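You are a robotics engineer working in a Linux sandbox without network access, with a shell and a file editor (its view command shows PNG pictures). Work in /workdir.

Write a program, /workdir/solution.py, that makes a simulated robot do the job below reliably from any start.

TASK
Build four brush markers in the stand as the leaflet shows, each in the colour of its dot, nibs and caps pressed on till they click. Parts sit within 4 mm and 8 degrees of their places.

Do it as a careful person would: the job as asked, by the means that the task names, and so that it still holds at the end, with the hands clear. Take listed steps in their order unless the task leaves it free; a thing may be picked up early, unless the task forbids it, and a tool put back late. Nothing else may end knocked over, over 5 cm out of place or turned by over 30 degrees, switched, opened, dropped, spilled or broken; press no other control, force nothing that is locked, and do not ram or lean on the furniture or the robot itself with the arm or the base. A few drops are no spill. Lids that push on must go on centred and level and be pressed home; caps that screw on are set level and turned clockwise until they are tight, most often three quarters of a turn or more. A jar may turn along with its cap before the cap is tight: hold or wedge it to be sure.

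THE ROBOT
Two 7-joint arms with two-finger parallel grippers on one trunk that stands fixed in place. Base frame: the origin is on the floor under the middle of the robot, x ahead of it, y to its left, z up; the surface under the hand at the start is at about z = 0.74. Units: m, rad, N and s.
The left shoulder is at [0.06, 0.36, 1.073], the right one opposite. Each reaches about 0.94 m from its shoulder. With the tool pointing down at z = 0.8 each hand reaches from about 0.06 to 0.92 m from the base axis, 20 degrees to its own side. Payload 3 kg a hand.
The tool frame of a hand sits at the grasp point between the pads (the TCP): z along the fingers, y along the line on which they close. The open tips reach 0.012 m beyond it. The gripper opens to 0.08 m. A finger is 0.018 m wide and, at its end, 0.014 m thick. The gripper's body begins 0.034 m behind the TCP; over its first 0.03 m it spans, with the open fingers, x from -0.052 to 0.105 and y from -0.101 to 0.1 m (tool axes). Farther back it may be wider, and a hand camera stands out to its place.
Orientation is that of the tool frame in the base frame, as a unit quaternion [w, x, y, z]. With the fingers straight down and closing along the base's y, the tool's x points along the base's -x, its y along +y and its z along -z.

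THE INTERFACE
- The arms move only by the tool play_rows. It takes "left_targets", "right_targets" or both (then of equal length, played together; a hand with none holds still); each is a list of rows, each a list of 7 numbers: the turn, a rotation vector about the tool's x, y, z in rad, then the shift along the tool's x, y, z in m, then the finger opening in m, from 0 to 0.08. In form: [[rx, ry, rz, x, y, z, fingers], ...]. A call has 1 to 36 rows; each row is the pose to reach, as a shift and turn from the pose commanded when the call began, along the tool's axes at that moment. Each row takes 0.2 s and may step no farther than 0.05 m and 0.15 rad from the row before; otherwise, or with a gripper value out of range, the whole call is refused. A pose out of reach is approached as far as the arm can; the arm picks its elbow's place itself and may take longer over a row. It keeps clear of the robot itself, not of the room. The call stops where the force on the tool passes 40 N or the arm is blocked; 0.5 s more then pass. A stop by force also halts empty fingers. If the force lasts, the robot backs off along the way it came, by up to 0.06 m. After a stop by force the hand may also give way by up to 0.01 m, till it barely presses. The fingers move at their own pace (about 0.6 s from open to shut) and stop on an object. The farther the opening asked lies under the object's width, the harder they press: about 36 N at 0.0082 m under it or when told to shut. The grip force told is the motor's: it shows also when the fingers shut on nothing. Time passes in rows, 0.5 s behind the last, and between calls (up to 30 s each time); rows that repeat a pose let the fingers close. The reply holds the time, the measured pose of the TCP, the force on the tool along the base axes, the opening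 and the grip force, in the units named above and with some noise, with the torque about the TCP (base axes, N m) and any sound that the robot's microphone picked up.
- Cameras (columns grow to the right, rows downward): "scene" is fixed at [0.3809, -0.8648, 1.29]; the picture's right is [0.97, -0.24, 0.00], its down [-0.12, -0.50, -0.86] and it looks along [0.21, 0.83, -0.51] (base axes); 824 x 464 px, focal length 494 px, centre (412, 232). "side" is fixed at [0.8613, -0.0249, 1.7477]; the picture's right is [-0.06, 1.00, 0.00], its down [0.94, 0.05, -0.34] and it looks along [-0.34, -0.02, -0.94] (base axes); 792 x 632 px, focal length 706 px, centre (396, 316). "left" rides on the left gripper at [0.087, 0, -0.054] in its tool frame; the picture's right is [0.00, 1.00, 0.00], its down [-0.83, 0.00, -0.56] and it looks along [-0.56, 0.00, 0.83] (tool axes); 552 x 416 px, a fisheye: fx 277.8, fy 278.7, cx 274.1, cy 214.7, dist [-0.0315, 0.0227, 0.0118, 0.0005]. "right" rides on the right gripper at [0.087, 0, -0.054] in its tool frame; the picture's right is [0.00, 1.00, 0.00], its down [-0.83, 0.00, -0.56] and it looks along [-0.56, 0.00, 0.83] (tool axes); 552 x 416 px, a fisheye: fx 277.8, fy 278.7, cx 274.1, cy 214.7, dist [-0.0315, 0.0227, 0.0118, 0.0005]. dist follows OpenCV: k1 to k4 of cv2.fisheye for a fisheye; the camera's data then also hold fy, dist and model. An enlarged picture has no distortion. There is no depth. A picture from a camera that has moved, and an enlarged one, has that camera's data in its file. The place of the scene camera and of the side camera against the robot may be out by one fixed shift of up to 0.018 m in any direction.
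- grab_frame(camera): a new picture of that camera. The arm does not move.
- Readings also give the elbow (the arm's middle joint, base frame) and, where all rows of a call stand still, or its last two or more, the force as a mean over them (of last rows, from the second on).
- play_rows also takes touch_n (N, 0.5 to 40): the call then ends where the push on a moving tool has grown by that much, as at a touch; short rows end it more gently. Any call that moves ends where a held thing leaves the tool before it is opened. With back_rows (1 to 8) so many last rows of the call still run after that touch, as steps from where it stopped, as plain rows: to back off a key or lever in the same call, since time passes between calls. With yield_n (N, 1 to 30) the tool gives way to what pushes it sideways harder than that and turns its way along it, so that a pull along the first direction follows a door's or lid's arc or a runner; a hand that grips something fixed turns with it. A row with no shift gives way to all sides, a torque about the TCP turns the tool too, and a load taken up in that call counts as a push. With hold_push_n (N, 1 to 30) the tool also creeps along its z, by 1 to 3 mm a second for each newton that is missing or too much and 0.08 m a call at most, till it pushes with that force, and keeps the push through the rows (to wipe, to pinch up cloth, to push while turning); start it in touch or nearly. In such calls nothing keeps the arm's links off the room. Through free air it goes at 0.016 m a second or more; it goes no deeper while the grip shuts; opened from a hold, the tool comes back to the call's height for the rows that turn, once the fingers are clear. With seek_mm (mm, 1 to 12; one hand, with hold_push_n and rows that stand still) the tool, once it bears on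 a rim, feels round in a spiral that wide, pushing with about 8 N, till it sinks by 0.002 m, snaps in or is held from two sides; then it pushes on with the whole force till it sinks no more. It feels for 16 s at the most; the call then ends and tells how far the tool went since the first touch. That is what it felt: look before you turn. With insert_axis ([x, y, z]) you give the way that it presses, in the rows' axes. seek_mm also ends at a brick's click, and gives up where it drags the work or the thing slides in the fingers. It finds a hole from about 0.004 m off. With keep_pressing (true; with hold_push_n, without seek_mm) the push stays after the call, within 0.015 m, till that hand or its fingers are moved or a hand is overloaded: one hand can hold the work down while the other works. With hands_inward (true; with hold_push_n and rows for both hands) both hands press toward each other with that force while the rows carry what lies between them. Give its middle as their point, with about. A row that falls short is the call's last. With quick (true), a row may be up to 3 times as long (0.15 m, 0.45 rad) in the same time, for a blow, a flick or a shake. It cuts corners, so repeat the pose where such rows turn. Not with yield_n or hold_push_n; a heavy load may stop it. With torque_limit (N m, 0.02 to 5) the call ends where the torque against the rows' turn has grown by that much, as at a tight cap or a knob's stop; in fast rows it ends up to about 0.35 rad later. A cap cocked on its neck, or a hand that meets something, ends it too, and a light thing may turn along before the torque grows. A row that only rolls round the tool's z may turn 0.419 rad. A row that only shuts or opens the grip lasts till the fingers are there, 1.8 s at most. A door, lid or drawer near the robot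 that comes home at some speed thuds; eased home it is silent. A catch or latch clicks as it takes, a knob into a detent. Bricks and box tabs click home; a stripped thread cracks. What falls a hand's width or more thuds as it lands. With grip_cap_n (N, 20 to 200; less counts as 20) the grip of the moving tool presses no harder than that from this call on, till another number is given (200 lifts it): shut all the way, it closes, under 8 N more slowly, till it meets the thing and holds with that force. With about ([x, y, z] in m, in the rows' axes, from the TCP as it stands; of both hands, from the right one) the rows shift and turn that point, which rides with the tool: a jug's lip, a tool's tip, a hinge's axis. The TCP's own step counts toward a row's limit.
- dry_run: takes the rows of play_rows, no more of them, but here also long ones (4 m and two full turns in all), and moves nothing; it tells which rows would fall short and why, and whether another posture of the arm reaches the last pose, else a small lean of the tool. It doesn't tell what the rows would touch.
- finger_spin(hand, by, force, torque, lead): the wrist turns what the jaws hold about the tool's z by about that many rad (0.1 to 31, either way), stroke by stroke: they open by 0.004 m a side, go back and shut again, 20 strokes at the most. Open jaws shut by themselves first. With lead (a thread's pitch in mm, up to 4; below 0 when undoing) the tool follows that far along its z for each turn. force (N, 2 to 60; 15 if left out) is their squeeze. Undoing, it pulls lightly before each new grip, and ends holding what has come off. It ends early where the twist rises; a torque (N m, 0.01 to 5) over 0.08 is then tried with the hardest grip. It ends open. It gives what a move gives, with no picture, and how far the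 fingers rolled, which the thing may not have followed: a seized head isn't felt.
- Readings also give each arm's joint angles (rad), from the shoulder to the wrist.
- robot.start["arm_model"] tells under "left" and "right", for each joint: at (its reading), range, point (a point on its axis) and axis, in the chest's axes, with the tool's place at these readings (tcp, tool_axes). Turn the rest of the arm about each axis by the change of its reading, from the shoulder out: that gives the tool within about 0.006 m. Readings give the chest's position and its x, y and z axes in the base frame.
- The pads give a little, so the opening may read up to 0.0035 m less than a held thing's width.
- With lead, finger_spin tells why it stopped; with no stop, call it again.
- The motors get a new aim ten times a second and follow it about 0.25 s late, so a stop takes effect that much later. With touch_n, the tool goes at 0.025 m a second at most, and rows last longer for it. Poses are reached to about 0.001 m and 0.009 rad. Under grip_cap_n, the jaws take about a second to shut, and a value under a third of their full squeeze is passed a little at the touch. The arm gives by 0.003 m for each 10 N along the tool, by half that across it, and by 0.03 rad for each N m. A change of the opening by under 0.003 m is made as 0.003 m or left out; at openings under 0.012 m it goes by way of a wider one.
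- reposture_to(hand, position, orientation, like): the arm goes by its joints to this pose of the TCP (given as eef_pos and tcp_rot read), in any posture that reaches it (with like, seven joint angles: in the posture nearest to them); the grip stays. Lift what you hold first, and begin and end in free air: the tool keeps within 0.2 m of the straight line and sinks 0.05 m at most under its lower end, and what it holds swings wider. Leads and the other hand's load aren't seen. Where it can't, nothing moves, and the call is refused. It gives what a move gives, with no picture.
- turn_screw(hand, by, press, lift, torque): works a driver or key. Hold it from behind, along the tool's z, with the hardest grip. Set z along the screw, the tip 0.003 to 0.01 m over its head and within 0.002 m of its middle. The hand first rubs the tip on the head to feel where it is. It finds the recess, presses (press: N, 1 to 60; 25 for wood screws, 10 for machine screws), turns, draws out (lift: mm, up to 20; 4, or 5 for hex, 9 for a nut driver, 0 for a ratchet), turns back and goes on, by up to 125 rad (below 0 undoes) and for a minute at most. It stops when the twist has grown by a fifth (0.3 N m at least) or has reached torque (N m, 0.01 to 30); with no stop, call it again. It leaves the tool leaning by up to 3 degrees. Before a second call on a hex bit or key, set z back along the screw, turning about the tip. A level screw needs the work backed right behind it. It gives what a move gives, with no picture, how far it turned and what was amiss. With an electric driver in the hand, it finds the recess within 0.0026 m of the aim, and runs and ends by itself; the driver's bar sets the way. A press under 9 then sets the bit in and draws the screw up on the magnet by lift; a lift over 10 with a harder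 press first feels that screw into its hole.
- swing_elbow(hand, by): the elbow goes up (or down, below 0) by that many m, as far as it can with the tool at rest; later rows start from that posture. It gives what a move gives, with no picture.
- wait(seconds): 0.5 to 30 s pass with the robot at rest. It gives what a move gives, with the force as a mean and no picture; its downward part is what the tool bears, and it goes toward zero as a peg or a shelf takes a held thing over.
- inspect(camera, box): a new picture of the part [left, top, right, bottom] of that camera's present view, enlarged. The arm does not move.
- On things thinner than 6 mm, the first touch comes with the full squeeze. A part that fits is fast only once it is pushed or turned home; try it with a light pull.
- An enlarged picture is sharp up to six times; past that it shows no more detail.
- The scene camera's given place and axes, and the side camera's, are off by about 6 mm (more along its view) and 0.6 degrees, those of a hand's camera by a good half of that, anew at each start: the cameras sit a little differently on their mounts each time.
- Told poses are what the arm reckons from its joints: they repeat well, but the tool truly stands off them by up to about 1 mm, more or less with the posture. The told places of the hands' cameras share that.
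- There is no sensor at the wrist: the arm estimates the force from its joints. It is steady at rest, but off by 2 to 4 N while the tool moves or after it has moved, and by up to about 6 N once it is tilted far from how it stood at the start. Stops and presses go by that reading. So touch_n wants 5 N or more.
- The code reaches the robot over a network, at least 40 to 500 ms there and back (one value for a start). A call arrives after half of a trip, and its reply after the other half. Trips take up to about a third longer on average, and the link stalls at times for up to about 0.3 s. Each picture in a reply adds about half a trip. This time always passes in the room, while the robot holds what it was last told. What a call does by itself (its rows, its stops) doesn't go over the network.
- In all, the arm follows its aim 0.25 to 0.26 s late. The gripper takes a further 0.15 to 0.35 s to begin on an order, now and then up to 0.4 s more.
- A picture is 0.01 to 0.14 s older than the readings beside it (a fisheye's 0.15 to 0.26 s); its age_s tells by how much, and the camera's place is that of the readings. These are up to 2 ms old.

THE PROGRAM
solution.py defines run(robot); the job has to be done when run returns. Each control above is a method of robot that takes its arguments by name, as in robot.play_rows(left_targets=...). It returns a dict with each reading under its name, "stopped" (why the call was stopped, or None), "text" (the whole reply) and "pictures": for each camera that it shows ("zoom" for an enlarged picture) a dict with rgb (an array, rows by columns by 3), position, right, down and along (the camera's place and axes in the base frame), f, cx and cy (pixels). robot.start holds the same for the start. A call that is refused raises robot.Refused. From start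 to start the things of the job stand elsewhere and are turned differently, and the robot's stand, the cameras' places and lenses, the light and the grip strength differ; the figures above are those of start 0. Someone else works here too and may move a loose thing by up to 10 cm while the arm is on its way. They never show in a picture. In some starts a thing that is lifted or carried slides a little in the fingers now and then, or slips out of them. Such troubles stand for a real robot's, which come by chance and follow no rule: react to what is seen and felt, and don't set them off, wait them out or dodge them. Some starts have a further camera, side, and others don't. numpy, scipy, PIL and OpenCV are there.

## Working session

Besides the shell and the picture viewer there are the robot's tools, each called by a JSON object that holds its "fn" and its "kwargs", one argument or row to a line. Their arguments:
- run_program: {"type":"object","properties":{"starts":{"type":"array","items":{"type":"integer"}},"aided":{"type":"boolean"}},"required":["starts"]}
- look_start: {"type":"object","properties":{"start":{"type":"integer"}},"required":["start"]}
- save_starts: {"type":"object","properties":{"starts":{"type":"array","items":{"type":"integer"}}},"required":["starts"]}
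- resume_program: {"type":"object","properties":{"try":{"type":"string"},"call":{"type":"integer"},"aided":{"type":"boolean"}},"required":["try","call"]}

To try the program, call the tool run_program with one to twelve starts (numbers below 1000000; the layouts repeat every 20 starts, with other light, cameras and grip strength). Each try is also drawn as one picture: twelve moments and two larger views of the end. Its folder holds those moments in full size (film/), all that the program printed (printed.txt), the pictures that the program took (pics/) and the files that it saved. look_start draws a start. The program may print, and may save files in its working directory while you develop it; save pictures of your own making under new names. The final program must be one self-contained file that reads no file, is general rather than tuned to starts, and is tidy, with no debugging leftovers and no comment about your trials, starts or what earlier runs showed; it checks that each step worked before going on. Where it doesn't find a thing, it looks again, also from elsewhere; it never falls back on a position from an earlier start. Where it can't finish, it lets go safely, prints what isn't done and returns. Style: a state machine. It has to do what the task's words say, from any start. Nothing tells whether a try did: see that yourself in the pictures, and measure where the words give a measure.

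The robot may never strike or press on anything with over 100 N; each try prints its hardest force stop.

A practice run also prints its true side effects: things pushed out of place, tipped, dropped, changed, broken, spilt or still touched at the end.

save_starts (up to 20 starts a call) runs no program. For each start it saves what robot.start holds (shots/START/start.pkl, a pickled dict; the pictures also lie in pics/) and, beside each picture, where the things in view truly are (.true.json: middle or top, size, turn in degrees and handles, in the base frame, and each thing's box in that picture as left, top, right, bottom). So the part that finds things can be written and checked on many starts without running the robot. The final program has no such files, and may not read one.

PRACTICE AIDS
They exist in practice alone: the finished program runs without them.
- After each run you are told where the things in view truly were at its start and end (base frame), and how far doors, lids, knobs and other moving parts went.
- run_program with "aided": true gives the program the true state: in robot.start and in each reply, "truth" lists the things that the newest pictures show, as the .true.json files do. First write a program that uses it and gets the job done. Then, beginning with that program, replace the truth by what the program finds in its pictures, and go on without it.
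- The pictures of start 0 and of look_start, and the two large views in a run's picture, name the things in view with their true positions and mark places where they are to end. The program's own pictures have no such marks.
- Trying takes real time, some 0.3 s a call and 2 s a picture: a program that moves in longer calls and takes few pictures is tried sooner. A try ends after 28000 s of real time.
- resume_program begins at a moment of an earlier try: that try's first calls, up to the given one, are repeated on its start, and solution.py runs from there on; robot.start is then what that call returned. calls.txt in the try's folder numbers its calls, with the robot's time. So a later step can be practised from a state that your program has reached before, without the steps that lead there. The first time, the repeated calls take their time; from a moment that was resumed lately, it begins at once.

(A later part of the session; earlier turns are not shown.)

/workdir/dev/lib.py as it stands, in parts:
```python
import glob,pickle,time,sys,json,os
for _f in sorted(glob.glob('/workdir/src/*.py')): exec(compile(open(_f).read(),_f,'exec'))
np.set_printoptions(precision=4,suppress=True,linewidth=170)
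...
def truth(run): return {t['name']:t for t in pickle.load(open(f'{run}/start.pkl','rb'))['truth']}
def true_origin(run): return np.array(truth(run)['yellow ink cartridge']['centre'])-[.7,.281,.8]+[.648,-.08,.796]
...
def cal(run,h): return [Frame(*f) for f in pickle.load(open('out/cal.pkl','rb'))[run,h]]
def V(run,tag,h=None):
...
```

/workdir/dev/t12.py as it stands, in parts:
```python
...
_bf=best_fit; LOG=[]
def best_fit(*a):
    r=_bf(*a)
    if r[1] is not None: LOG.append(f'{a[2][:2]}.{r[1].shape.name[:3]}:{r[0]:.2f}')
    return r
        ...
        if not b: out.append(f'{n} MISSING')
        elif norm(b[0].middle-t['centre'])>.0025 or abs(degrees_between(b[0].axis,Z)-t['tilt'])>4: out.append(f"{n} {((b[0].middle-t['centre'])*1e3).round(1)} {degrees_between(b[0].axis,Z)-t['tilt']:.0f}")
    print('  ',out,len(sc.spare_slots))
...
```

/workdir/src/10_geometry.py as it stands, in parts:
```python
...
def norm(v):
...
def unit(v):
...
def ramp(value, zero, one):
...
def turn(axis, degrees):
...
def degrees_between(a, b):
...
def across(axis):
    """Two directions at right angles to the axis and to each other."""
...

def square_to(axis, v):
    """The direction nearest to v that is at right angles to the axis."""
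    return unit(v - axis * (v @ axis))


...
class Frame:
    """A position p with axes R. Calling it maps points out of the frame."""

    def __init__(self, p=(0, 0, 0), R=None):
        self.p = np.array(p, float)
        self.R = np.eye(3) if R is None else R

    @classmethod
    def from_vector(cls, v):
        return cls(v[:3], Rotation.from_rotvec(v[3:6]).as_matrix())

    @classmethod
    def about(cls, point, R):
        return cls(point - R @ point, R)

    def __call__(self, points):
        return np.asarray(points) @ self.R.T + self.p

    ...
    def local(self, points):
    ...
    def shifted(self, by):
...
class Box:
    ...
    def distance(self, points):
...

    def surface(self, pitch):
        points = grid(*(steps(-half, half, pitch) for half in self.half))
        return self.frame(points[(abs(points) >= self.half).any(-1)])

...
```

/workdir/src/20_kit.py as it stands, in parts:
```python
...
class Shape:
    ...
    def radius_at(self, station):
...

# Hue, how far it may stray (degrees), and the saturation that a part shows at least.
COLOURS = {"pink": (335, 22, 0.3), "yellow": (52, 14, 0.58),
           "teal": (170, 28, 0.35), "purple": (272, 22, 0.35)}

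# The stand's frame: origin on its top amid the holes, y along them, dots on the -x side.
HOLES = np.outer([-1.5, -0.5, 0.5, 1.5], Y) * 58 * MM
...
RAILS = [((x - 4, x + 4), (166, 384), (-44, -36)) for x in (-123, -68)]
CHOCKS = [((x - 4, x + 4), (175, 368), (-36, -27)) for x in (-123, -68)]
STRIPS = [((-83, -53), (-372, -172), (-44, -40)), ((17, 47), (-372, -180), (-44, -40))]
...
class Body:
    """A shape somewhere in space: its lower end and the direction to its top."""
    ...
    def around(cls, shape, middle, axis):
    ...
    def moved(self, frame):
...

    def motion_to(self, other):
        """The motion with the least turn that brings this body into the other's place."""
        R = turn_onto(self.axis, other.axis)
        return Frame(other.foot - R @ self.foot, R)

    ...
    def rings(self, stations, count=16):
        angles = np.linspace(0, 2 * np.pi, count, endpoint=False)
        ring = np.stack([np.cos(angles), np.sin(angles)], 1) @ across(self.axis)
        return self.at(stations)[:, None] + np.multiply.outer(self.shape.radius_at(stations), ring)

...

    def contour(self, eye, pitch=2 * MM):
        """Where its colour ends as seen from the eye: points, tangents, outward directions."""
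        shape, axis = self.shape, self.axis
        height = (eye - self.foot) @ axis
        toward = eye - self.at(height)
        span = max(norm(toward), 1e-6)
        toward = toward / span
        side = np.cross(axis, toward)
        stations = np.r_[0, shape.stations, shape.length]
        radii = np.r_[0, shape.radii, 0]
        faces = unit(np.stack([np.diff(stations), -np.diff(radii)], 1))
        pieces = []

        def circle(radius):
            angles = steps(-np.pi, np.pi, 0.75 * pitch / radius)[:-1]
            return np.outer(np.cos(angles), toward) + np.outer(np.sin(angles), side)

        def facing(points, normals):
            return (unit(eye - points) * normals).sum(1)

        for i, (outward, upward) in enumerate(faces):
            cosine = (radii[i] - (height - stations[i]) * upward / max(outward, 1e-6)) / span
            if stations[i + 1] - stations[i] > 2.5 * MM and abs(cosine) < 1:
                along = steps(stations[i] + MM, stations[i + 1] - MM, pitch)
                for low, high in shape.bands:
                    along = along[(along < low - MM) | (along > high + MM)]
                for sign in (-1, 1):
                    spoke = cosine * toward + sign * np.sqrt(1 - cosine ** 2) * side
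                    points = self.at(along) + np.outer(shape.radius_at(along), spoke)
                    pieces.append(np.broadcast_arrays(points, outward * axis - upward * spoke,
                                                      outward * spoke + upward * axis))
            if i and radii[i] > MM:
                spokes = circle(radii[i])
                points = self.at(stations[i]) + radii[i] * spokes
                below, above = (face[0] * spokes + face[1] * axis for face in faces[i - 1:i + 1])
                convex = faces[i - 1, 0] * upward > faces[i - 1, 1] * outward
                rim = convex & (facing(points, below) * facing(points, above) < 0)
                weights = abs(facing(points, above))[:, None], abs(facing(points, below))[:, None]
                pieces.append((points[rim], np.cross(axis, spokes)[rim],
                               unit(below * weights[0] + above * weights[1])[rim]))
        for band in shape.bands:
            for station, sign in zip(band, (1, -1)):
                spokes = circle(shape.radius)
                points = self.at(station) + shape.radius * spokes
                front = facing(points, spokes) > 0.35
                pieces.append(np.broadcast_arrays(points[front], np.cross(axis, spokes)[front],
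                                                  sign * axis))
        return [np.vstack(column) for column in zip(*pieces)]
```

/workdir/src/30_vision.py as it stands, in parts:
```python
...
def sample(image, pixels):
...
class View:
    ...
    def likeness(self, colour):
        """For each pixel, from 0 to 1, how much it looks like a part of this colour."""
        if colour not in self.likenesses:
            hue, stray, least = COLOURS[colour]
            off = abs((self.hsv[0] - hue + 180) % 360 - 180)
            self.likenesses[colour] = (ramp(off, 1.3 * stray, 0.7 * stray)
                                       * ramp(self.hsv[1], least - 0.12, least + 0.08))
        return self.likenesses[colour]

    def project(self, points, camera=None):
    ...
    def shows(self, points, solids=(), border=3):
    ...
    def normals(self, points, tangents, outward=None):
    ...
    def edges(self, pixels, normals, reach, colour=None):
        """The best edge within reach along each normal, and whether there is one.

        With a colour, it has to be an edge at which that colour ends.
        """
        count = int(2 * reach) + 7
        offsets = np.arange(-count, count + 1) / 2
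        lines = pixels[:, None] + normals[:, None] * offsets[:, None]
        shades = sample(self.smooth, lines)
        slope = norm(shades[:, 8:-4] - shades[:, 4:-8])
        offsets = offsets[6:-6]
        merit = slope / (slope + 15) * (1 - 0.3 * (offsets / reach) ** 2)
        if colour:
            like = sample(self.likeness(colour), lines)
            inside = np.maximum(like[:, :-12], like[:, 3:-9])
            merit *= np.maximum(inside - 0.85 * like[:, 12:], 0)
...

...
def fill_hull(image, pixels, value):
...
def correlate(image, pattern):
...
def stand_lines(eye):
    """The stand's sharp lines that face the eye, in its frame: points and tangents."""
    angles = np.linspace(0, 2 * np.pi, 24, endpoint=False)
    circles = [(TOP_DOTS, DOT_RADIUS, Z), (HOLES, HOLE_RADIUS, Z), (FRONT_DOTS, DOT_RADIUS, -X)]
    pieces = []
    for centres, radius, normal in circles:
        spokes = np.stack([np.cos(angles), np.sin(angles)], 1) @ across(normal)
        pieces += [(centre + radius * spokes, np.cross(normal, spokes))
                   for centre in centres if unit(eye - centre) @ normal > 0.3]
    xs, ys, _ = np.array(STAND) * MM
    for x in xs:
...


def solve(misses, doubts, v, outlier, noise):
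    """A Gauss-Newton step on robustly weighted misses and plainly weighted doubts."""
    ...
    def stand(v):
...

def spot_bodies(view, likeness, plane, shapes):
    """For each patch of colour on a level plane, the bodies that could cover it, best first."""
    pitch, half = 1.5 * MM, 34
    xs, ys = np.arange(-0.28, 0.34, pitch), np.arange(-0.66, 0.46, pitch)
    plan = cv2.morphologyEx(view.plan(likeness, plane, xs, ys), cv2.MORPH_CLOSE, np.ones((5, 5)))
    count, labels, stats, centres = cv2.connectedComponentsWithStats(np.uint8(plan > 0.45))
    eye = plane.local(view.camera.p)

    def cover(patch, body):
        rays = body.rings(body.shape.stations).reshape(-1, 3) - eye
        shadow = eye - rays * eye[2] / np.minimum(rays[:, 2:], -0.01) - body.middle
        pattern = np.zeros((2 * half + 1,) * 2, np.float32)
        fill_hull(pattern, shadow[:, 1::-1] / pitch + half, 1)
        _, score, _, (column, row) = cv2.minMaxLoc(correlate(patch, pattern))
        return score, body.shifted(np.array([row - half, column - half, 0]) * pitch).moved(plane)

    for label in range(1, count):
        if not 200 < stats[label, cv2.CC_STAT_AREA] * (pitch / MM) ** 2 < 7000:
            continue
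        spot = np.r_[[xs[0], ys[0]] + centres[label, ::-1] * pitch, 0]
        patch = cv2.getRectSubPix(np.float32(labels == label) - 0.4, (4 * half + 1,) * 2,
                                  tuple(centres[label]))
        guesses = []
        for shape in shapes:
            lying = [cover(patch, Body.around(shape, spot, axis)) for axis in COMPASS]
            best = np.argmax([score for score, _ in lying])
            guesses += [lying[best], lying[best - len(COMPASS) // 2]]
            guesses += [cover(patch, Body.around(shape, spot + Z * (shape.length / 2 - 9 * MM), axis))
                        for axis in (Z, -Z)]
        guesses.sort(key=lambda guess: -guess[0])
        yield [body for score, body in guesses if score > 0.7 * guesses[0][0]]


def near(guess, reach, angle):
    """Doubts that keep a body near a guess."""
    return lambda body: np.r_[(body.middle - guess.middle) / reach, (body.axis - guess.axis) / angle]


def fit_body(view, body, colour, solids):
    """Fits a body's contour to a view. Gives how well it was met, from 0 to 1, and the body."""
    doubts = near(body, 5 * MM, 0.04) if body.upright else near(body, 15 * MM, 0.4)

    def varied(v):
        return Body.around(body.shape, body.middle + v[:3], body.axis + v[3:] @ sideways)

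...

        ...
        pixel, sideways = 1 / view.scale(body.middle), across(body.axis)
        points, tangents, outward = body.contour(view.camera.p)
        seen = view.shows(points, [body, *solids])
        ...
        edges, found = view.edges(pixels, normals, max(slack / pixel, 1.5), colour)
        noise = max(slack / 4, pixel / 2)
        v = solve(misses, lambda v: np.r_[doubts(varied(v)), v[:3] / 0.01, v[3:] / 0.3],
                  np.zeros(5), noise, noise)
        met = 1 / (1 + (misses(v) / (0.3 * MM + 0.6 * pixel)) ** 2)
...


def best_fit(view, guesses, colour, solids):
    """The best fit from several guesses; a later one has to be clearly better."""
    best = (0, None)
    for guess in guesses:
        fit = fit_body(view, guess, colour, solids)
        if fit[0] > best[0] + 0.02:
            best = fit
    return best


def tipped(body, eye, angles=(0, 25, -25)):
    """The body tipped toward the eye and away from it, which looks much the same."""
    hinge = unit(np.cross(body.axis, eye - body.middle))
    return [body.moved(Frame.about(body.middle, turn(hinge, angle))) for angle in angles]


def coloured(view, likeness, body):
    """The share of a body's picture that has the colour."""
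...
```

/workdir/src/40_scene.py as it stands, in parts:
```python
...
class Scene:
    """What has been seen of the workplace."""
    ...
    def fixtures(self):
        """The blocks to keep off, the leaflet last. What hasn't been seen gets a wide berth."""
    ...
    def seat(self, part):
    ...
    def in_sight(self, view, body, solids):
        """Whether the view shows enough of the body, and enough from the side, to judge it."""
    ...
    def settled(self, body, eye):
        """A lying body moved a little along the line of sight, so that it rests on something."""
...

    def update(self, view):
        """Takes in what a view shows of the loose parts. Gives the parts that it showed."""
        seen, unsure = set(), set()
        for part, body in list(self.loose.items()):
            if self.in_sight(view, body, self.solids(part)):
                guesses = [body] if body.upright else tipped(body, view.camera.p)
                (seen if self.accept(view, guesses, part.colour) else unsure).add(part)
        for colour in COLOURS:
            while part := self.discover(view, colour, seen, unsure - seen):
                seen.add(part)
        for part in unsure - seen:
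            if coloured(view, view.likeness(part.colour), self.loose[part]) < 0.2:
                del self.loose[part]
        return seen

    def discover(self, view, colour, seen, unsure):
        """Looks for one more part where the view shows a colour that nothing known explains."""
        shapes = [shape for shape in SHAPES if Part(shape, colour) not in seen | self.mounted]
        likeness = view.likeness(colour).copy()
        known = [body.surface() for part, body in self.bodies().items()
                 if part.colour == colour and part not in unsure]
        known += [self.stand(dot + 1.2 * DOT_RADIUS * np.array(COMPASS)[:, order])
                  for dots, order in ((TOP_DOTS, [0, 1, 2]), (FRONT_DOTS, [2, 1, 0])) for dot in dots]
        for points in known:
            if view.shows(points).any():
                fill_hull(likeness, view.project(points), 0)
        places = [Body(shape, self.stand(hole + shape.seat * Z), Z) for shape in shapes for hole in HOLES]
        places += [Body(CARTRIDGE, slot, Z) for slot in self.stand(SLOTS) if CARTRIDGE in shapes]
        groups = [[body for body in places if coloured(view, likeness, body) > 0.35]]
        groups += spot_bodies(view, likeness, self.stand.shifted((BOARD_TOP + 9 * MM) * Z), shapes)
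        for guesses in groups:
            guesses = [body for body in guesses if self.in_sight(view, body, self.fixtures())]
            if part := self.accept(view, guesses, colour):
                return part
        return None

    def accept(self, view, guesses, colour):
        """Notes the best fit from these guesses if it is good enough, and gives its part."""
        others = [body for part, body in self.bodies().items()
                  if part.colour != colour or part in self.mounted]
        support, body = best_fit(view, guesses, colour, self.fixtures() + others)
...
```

View /workdir/out/a.jpg

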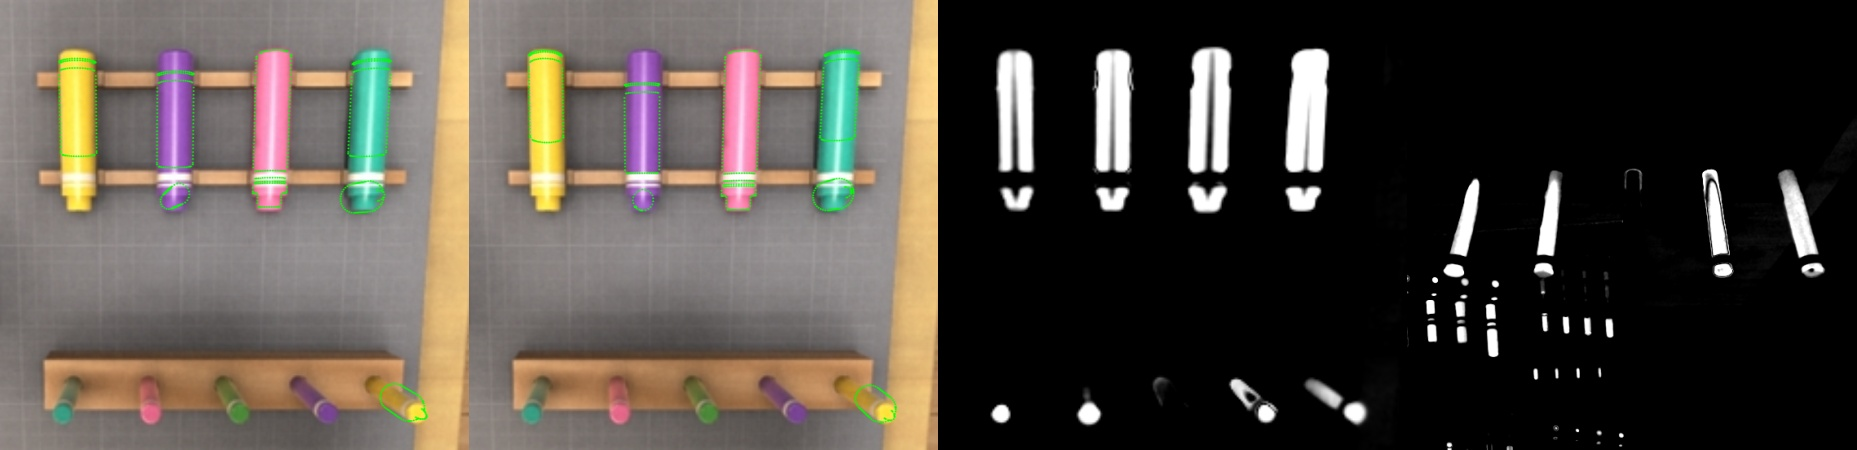

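```bash
cd /workdir; cat > dev/ed.py <<'EOF'
def sub(f,a,b,n=1):
    s=open(f).read(); assert s.count(a)>=1 and (n==0 or s.count(a)==n),(f,a[:60],s.count(a)); open(f,'w').write(s.replace(a,b))
def span(f,a,b,new):
    s=open(f).read(); i=s.index(a); j=s.index(b,i+1) if b else len(s); open(f,'w').write(s[:i]+new+s[j:])
G,K,VI,SC,AR,PL,MA=['/workdir/src/'+n+'.py' for n in '10_geometry 20_kit 30_vision 40_scene 50_arm 60_plan 70_machine'.split()]
EOF
python3 - <<'EOF'
exec(open('dev/ed.py').read())
span(K,'# Hue, how far','# The stand\'s frame','''# Hue, how far it may stray (degrees), and the saturation that a part shows at least.
COLOURS = {"pink": (340, 24, 0.3), "yellow": (53, 15, 0.58),
           "teal": (168, 32, 0.33), "purple": (279, 33, 0.33)}

''')
sub(K,'CHOCKS = [((x - 4, x + 4), (175, 368), (-36, -27)) for x in (-123, -68)]','''CHOCKS = [((x - 4, x + 4), (y + side * 10.5, y + side * 14), (-36, -28))
          for x in (-123, -68) for y in range(189, 355, 55) for side in (-1, 1)]''')
sub(K,'''    def contour(self, eye, pitch=2 * MM):
        """Where its colour ends as seen from the eye: points, tangents, outward directions."""
        shape, axis = self.shape, self.axis
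''','''    def contour(self, eye, finest=0):
        """Where its colour ends as seen from the eye: points, tangents, outward directions.

        The borders of stripes narrower than finest are left out.
        """
        shape, axis, pitch = self.shape, self.axis, 2 * MM
''')
sub(K,'''        for i, (outward, upward) in enumerate(faces):''','''        def distinct(station):
            gaps = abs(shape.bands - station)
            return not ((gaps > 0) & (gaps < finest)).any() and not 0 < station < min(finest, 1.1 * MM)

        for i, (outward, upward) in enumerate(faces):''')
sub(K,'''            gaps = abs(shape.bands - station)
            return not ((gaps > 0) & (gaps < finest)).any() and not 0 < station < min(finest, 1.1 * MM)
''','''            borders = np.r_[0, shape.bands.ravel()]
            return (abs(borders - station) < finest).sum() < 2
''')
sub(K,'if i and radii[i] > MM:','if i and radii[i] > MM and distinct(stations[i]):')
sub(K,'front = facing(points, spokes) > 0.35','front = (facing(points, spokes) > 0.35) & distinct(station)')
sub(VI,'ramp(off, 1.3 * stray, 0.7 * stray)','ramp(off, stray + 5, stray - 5)')
span(VI,'        count = int(2 * reach) + 7','        peak = ','''        count = int(2 * reach) + 11
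        offsets = np.arange(-count, count + 1) / 2
        lines = pixels[:, None] + normals[:, None] * offsets[:, None]
        shades = sample(self.smooth, lines)
        slope = norm(shades[:, 12:-8] - shades[:, 8:-12])
        offsets = offsets[10:-10]
        merit = slope / (slope + 15) * (1 - 0.3 * (offsets / reach) ** 2)
        if colour:
            like = sample(self.likeness(colour), lines)
            inside = np.max([0.7 * like[:, :-20], like[:, 4:-16], like[:, 7:-13]], 0)
            merit *= np.maximum(inside - 0.85 * like[:, 16:-4], 0)
''')
span(VI,'def spot_bodies','def near(','''def spot_bodies(view, likeness, plane, shapes):
    """For each patch of colour on a level plane, the bodies that cover it best."""
    pitch, half = 1.5 * MM, 34
    xs, ys = np.arange(-0.28, 0.34, pitch), np.arange(-0.66, 0.46, pitch)
    plan = cv2.morphologyEx(np.uint8(view.plan(likeness, plane, xs, ys) > 0.45), cv2.MORPH_CLOSE,
                            cv2.getStructuringElement(cv2.MORPH_ELLIPSE, (11, 11)))
    count, labels, stats, centres = cv2.connectedComponentsWithStats(plan)
    areas = stats[:, cv2.CC_STAT_AREA] * (pitch / MM) ** 2
    eye = plane.local(view.camera.p)

    def cover(patch, body):
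        rays = body.rings(body.shape.stations).reshape(-1, 3) - eye
        shadow = eye - rays * eye[2] / np.minimum(rays[:, 2:], -0.01) - body.middle
        pattern = np.zeros((2 * half + 1,) * 2, np.float32)
        fill_hull(pattern, shadow[:, 1::-1] / pitch + half, 1)
        _, score, _, (column, row) = cv2.minMaxLoc(correlate(patch, pattern))
        return score, body.shifted(np.array([row - half, column - half, 0]) * pitch).moved(plane)

    for label in sorted(range(1, count), key=lambda label: -areas[label]):
        if not 250 < areas[label] < 7000:
            continue
        spot = np.r_[[xs[0], ys[0]] + centres[label, ::-1] * pitch, 0]
        patch = cv2.getRectSubPix(np.float32(labels == label), (4 * half + 1,) * 2,
                                  tuple(centres[label]))
        patch = cv2.GaussianBlur(patch, (0, 0), 1) - 0.3
        guesses = []
        for shape in shapes:
            lying = [cover(patch, Body.around(shape, spot, axis)) for axis in COMPASS]
            best = np.argmax([score for score, _ in lying])
            middle = spot + Z * (shape.length / 2 - 9 * MM)
            guesses += [lying[best], lying[best - len(COMPASS) // 2]]
            guesses += [cover(patch, Body.around(shape, middle, axis)) for axis in (Z, -Z)]
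        least = 0.75 * max(score for score, _ in guesses)
        yield [body for score, body in guesses if score > least]


''')
sub(VI,'''near(body, 15 * MM, 0.4)
''','''near(body, 15 * MM, 0.4)
    sight = np.linspace(body.middle, view.camera.p, 20)
    solids = [solid for solid in solids if solid.distance(sight).min() < 0.05]
''')
sub(VI,'body.contour(view.camera.p)','body.contour(view.camera.p, 2.5 * pixel)')
span(VI,'def best_fit','def coloured','''def best_fit(view, guesses, colour, solids):
    """The best fit from these guesses. A body looks much alike tipped toward the eye and away."""
    fits = [fit_body(view, guess, colour, solids) for guess in guesses]
    support, body = max(fits, key=lambda fit: fit[0], default=(0, None))
    if support < 0.3 or body.upright:
        return support, body
    fits.sort(key=lambda fit: -fit[0])
    for (_, guess), angle in product(fits[:2], (25, -25)):
        hinge = unit(np.cross(guess.axis, view.camera.p - guess.middle))
        fits.append(fit_body(view, guess.turned(hinge, angle), colour, solids))
    return max(fits, key=lambda fit: fit[0] - 0.06 * abs(fit[1].axis[2]))


''')
sub(K,'''    def motion_to(''','''    def turned(self, hinge, degrees):
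        return Body.around(self.shape, self.middle, turn(hinge, degrees) @ self.axis)

    def motion_to(''')
span(G,'''    @classmethod
    def about''','    def __call__','')
span(SC,'    def update(self',None,'''    def update(self, view):
        """Takes in what a view shows of the loose parts. Gives the parts that it showed."""
        seen = {Part(body.shape, colour): self.settled(body, view.camera.p)
                for colour in COLOURS for body in self.detect(view, colour)}
        self.loose = {part: body for part, body in self.loose.items()
                      if coloured(view, view.likeness(part.colour), body) > 0.2
                      or not self.in_sight(view, body, self.solids(part))}
        for new in seen.values():
            self.loose = {part: body for part, body in self.loose.items()
                          if new.distance(body.middle) > 0}
            self.spare_slots = [slot for slot in self.spare_slots
                                if norm(self.stand(slot) - new.foot) > 12 * MM]
        self.loose.update(seen)
        return seen

    def detect(self, view, colour):
        """The loose bodies of a colour that the view shows."""
        likeness = view.likeness(colour).copy()
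        shapes = [shape for shape in SHAPES if Part(shape, colour) not in self.mounted]
        fixed = self.fixtures() + [self.seat(part) for part in self.mounted]
        solids = fixed + [body for part, body in self.loose.items() if part.colour != colour]

        def erase(points):
            if view.shows(points).any():
                fill_hull(likeness, view.project(points), 0)

        def candidates():
            places = [self.seat(Part(shapes[0], colour))]
            places += [Body(CARTRIDGE, slot, Z) for slot in self.stand(SLOTS) if CARTRIDGE in shapes]
            yield [body for body in places if coloured(view, likeness, body) > 0.25]
            yield from spot_bodies(view, likeness, self.stand.shifted((BOARD_TOP + 9 * MM) * Z), shapes)

        for dots, normal in ((TOP_DOTS, Z), (FRONT_DOTS, X)):
            erase(self.stand(dots[self.dots.index(colour)] + 1.25 * DOT_RADIUS * spokes(normal, 12)))
        for shape in set(SHAPES) - set(shapes):
            erase(self.seat(Part(shape, colour)).surface())
        while shapes:
            fits = (best_fit(view, [body for body in guesses if self.in_sight(view, body, fixed)],
                             colour, solids) for guesses in candidates())
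            found = next((body for support, body in fits if support > SURE), None)
            if not found:
                return
            shapes.remove(found.shape)
            erase(found.surface())
            yield found


''')
sub(G,'''def square_to(''','''def spokes(axis, count):
    angles = np.linspace(0, 2 * np.pi, count, endpoint=False)
    return np.stack([np.cos(angles), np.sin(angles)], 1) @ across(axis)


def square_to(''')
span(K,'        angles = np.linspace(0, 2 * np.pi, count','    def surface','''        radii = self.shape.radius_at(stations)
        return self.at(stations)[:, None] + np.multiply.outer(radii, spokes(self.axis, count))

''')
s=open(K).read(); i=s.index('    def contour'); s=s[:i]+s[i:].replace('spokes','radials').replace('spoke','radial'); open(K,'w').write(s)
span(VI,'    angles = np.linspace(0, 2 * np.pi, 24','    xs, ys, _ =','''    circles = [(TOP_DOTS, DOT_RADIUS, Z), (HOLES, HOLE_RADIUS, Z), (FRONT_DOTS, DOT_RADIUS, -X)]
    pieces = [(centre + radius * spokes(normal, 24), np.cross(normal, spokes(normal, 24)))
              for centres, radius, normal in circles
              for centre in centres if unit(eye - centre) @ normal > 0.3]
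''')
EOF
sed -i "s/if norm(b\[0\].middle-t\['centre'\])>.0025 or abs(degrees_between(b\[0\].axis,Z)-t\['tilt'\])>4/if norm(b[0].middle-t['centre'])>.005 or abs(degrees_between(b[0].axis,Z)-t['tilt'])>8/" dev/t12.py; python3 dev/t12.py
```

```text
5 ('purple', 'teal', 'yellow', 'pink')
   survey_left0 2.6 6 pi.bar:0.88 pi.nib:0.57 ye.bar:0.91 ye.nib:0.74 te.bar:0.83 te.cap:0.76 pu.bar:0.63
   holder 0.6 4 pi.car:0.89 pi.nib:0.55 ye.car:0.89 te.car:0.79 pu.car:0.87
   survey_right0 3.1 10 pi.cap:0.98 pi.nib:0.95 ye.bar:0.88 ye.cap:0.89 ye.nib:0.94 te.car:0.84 te.cap:0.95 te.nib:0.89 pu.cap:0.67 pu.nib:0.97
   survey_right1 2.1 6 pi.cap:0.98 pi.nib:0.98 ye.cap:0.91 ye.nib:0.44 te.nib:0.87 pu.cap:0.92 pu.nib:0.77
   ['teal ink cartridge [ 0.2  6.3 -5.2] 0', 'yellow brush nib [ 1.   2.9 -2.7] -9', 'yellow marker cap [ -3.5  10.7 -14. ] 0', 'teal brush nib [-2.2  2.5 -5.1] -11', 'teal marker cap [ 3.5  3.1 -2. ] 0', 'purple brush nib [  1.4 -12.5  43.6] -24', 'purple marker cap [ 1.5  5.3 -2. ] 0'] 1
6 ('purple', 'teal', 'yellow', 'pink')
   survey_left0 2.4 5 pi.bar:0.86 pi.nib:0.94 ye.bar:0.92 ye.nib:0.56 ye.nib:0.56 ye.nib:0.58 te.bar:0.85 pu.bar:0.66
   holder 0.6 4 pi.car:0.90 pi.cap:0.41 ye.car:0.91 te.car:0.77 pu.car:0.86
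   survey_right0 3.4 9 pi.cap:0.90 pi.nib:0.82 ye.nib:0.53 ye.car:0.70 ye.nib:0.53 ye.nib:0.81 ye.cap:0.23 te.car:0.78 te.cap:0.97 te.nib:0.90 pu.cap:0.96 pu.nib:0.69
   survey_right1 2.1 5 pi.cap:0.87 ye.nib:0.60 te.cap:0.93 te.nib:0.90 pu.cap:0.85 pu.nib:0.94
   ['yellow ink cartridge [-147.9 -188.9  -16.8] 72', 'teal ink cartridge [ 2.7  4.4 -7.4] 0', 'pink brush nib [ -0.5   6.3 -14.5] 38', 'pink marker cap [  8.7   3.9 -21.6] 1', 'yellow marker cap MISSING', 'teal brush nib [  2.3   0.5 -10.2] -40', 'purple brush nib [-1.2  1.1 -5.1] -5', 'purple marker cap [  5.  -13.5  21.2] 0'] 1
9 ('purple', 'teal', 'yellow', 'pink')
   survey_left0 2.8 7 pi.bar:0.92 ye.bar:0.91 ye.cap:0.75 ye.nib:0.43 te.bar:0.74 te.nib:0.75 pu.bar:0.75 pu.cap:0.99
   holder 0.2 4 pi.car:0.92 ye.car:0.90 te.car:0.91 pu.car:0.90
   survey_right0 3.1 9 pi.cap:0.98 pi.nib:0.91 ye.bar:0.85 ye.cap:0.85 ye.nib:0.90 te.cap:0.86 te.nib:0.90 pu.cap:0.76 pu.nib:0.81
   survey_right1 2.4 7 pi.cap:0.95 pi.nib:0.89 ye.cap:0.88 ye.nib:0.94 te.cap:0.80 pu.cap:0.96 pu.nib:0.81
   ['teal ink cartridge [ 3.3 -3.6 -1.6] 1', 'yellow marker cap [-2.8 -4.9 -0.3] 0', 'teal marker cap [ 2.4 -2.9 -1.5] -43', 'purple brush nib [ 0.9 -3.8 40.7] -34'] 1
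14 ('purple', 'teal', 'yellow', 'pink')
   survey_left0 2.4 6 pi.bar:0.87 ye.bar:0.91 ye.cap:0.72 te.bar:0.79 te.cap:0.96 pu.bar:0.62
   holder 0.2 4 pi.car:0.89 ye.car:0.89 te.car:0.84 pu.car:0.91
   survey_right0 3.2 9 pi.cap:0.97 pi.nib:0.29 pi.nib:0.28 ye.bar:0.75 ye.nib:0.68 ye.cap:0.64 te.car:0.86 te.cap:0.91 te.nib:0.90 pu.cap:0.94 pu.nib:0.91
   survey_right1 2.3 6 pi.cap:0.74 pi.nib:0.98 ye.cap:0.77 ye.nib:0.85 te.nib:0.60 pu.cap:0.73 pu.nib:0.69
   ['teal ink cartridge [ 4.7  3.7 -6.7] 0', 'purple ink cartridge [ 5.2  1.2 -2. ] 3', 'pink marker cap [ 17.7  10.8 -21. ] 0', 'yellow brush nib [ 1.5  2.2 -8.3] 0', 'yellow marker cap [-21.4 -42.6  45. ] -4', 'purple brush nib [ 4.2  1.1 16.4] 0', 'purple marker cap [-1.6 -3.7 -3.1] -28'] 1
```

```bash
cd /workdir; python3 - <<'EOF'
exec(open('dev/ed.py').read())
span(K,'# Hue, how far','# The stand\'s frame','''# Hue, how far it may stray (degrees), the saturation that a part shows at least, and by how
# much that falls for each degree of hue: this tells yellow from wood under any colour cast.
COLOURS = {"pink": (340, 24, 0.3, 0), "yellow": (53, 16, 0.48, 0.01),
           "teal": (168, 32, 0.33, 0), "purple": (279, 33, 0.33, 0)}

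''')
span(VI,'            hue, stray, least = ','        return self.likenesses','''            hue, stray, least, fall = COLOURS[colour]
            off = (self.hsv[0] - hue + 180) % 360 - 180
            self.likenesses[colour] = (ramp(abs(off), stray + 5, stray - 5)
                                       * ramp(self.hsv[1] + fall * off, least - 0.12, least + 0.06))
''')
sub(VI,'''        noise = max(slack / 4, pixel / 2)
        v = solve(misses, lambda v: np.r_[doubts(varied(v)), v[:3] / 0.01, v[3:] / 0.3],
                  np.zeros(5), noise, noise)''','''        v = solve(misses, lambda v: doubts(varied(v)), np.zeros(5), max(slack / 4, pixel / 2),
                  max(slack, 2.5 * pixel))''')
sub(VI,'near(body, 5 * MM, 0.04) if body.upright else near(body, 15 * MM, 0.4)','near(body, 3 * MM, 0.03) if body.upright else near(body, 7 * MM, 0.15)')
EOF
python3 dev/t12.py | cut -c1-420; cat > dev/t14.py <<'EOF'
exec(open('dev/lib.py').read())
_bf=best_fit; LOG=[]
def best_fit(*a):
    r=_bf(*a)
    if r[1] is not None: LOG.append(f'{a[2][:2]}.{r[1].shape.name[:3]}:{r[0]:.2f}')
    return r
for s in (5,6,9,14):
    run=f'runs/007_start{s}'; T=truth(run); out=[]
    for n,t in T.items():
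        c,_,k=n.split()
        if k=='cartridge': continue
        sc=Scene(); sc.stand=cal(run,'left' if k=='barrel' else 'right')[0]; sc.dots=('purple','teal','yellow','pink'); sc.leaflet=sc.stand*Frame([.2,.06,TABLE_TOP]); LOG.clear()
        seen=sc.update(V(run,'rack' if k=='barrel' else f'part_{k}_{c}')); b=[b for p,b in seen.items() if p.colour==c and p.shape.name==k]
        out.append(f"{[l for l in LOG if l[:2]==c[:2]][0]} "+(f"{((b[0].middle-t['centre']-sc.stand.p+true_origin(run))*1e3)[2]:.1f} {degrees_between(b[0].axis,Z)-t['tilt']:.0f}" if b else 'MISSING'))
    print(s,' | '.join(out))
EOF
python3 dev/t14.py
```

```text
5 ('purple', 'teal', 'yellow', 'pink')
   survey_left0 3.1 7 pi.bar:0.87 pi.cap:0.65 ye.bar:0.90 ye.cap:0.82 ye.nib:0.47 te.bar:0.83 te.cap:0.65 pu.bar:0.65
   holder 0.6 4 pi.car:0.87 pi.cap:0.42 ye.car:0.86 ye.nib:0.19 te.car:0.73 pu.car:0.83
   survey_right0 3.4 10 pi.cap:0.88 pi.nib:0.85 pi.car:0.30 ye.bar:0.78 ye.cap:0.92 ye.nib:0.86 te.car:0.82 te.cap:0.79 te.nib:0.80 pu.cap:0.76 pu.nib:0.90
   survey_right1 2.4 7 pi.cap:0.98 pi.nib:0.82 ye.cap:0.87 ye.nib:0.82 te.nib:0.77 pu.cap:0.72 pu.nib:0.62
   ['yellow brush nib [-0.2  3.4  0. ] 23', 'teal brush nib [-0.2  2.1  5.5] -22', 'teal marker cap [ 3.8  3.3 -2. ] 0', 'purple marker cap [ 1.5  5.3 -2. ] 0'] 1
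6 ('purple', 'teal', 'yellow', 'pink')
   survey_left0 2.5 7 pi.bar:0.86 pi.nib:0.79 ye.bar:0.91 ye.cap:0.86 ye.nib:0.81 te.bar:0.85 pu.bar:0.62
   holder 0.7 4 pi.car:0.88 pi.cap:0.46 ye.car:0.90 ye.nib:0.14 te.car:0.77 pu.car:0.82
   survey_right0 3.1 10 pi.cap:0.89 pi.nib:0.76 ye.bar:0.74 ye.cap:0.85 ye.nib:0.88 te.car:0.73 te.cap:0.88 te.nib:0.62 pu.cap:0.81 pu.nib:0.68
   survey_right1 2.0 6 pi.cap:0.80 ye.nib:0.78 ye.car:0.07 te.cap:0.77 te.nib:0.70 pu.cap:0.68 pu.nib:0.64
   ['teal brush nib [-1.2 -1.5  5.2] -14', 'purple marker cap [ 0.4 -4.   7.6] -20'] 1
9 ('purple', 'teal', 'yellow', 'pink')
   survey_left0 2.9 7 pi.bar:0.90 ye.bar:0.88 ye.cap:0.75 ye.nib:0.53 te.bar:0.71 te.nib:0.68 pu.bar:0.75 pu.cap:0.77
   holder 0.2 4 pi.car:0.90 ye.car:0.88 te.car:0.88 pu.car:0.87
   survey_right0 3.1 9 pi.cap:0.87 pi.nib:0.73 ye.bar:0.88 ye.cap:0.84 ye.nib:0.87 te.cap:0.77 te.nib:0.73 pu.cap:0.61 pu.nib:0.65
   survey_right1 2.3 7 pi.cap:0.94 pi.nib:0.83 ye.cap:0.89 ye.nib:0.94 te.cap:0.77 pu.cap:0.80 pu.nib:0.63
   ['yellow brush nib [ 2.2 -3.2  6.7] -23', 'yellow marker cap [-2.5 -4.6 -0.3] 0', 'teal marker cap [ 2.3 -2.9 -1.3] -52'] 1
14 ('purple', 'teal', 'yellow', 'pink')
   survey_left0 2.5 6 pi.bar:0.88 ye.bar:0.89 ye.cap:0.75 ye.nib:0.49 te.bar:0.77 te.cap:0.85 pu.bar:0.62
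   holder 0.2 4 pi.car:0.85 ye.car:0.85 te.car:0.79 pu.car:0.86
   survey_right0 3.2 8 pi.cap:0.64 pi.nib:0.83 ye.bar:0.77 ye.nib:0.67 ye.car:0.14 te.car:0.82 te.cap:0.84 te.nib:0.70 pu.nib:0.69 pu.cap:0.47
   survey_right1 2.5 7 pi.cap:0.62 pi.nib:0.80 ye.cap:0.71 ye.nib:0.81 te.nib:0.77 pu.cap:0.68 pu.nib:0.70
   ['pink marker cap [-4.4 -3.3  7.6] 0', 'yellow brush nib [0.4 0.2 1.3] 24', 'yellow marker cap [ -5.  -10.4   9.8] 0'] 1
5 pi.bar:0.88 -0.2 0 | ye.bar:0.90 -0.2 0 | te.bar:0.87 -0.2 0 | pu.bar:0.86 -0.2 0 | pi.nib:0.95 0.6 0 | pi.cap:0.96 -0.5 0 | ye.nib:0.93 0.6 0 | ye.cap:0.96 -0.5 0 | te.nib:0.93 -0.4 0 | te.cap:0.91 -0.5 0 | pu.nib:0.92 -0.4 -3 | pu.cap:0.98 -0.5 0
6 pi.bar:0.90 -0.2 0 | ye.bar:0.91 -0.2 0 | te.bar:0.88 -0.2 0 | pu.bar:0.88 -0.2 0 | pi.nib:0.98 0.6 0 | pi.cap:0.97 0.5 1 | ye.cap:0.57 0.6 0 | ye.cap:0.95 -0.5 0 | te.nib:0.87 1.2 3 | te.cap:0.96 -0.5 0 | pu.nib:0.91 -0.4 0 | pu.cap:0.92 -0.5 0
9 pi.bar:0.90 -0.2 0 | ye.bar:0.85 -0.2 0 | te.bar:0.84 -0.2 0 | pu.bar:0.88 -0.2 0 | pi.cap:0.49 0.6 0 | pi.cap:0.99 -0.5 0 | ye.nib:0.95 -0.4 0 | ye.cap:0.91 -0.5 0 | te.nib:0.92 -0.4 0 | te.cap:0.91 -0.2 0 | pu.nib:0.93 0.6 0 | pu.cap:0.95 -0.5 0
14 pi.bar:0.86 -0.2 0 | ye.bar:0.85 -0.2 0 | te.bar:0.85 -0.2 0 | pu.bar:0.84 -0.2 0 | pi.nib:0.93 -0.4 0 | pi.cap:0.93 -0.5 0 | ye.nib:0.93 0.6 0 | ye.cap:0.75 -0.5 0 | te.nib:0.91 -0.4 0 | te.cap:0.98 -0.5 0 | pu.nib:0.92 -0.4 0 | pu.cap:0.92 -0.5 0
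```

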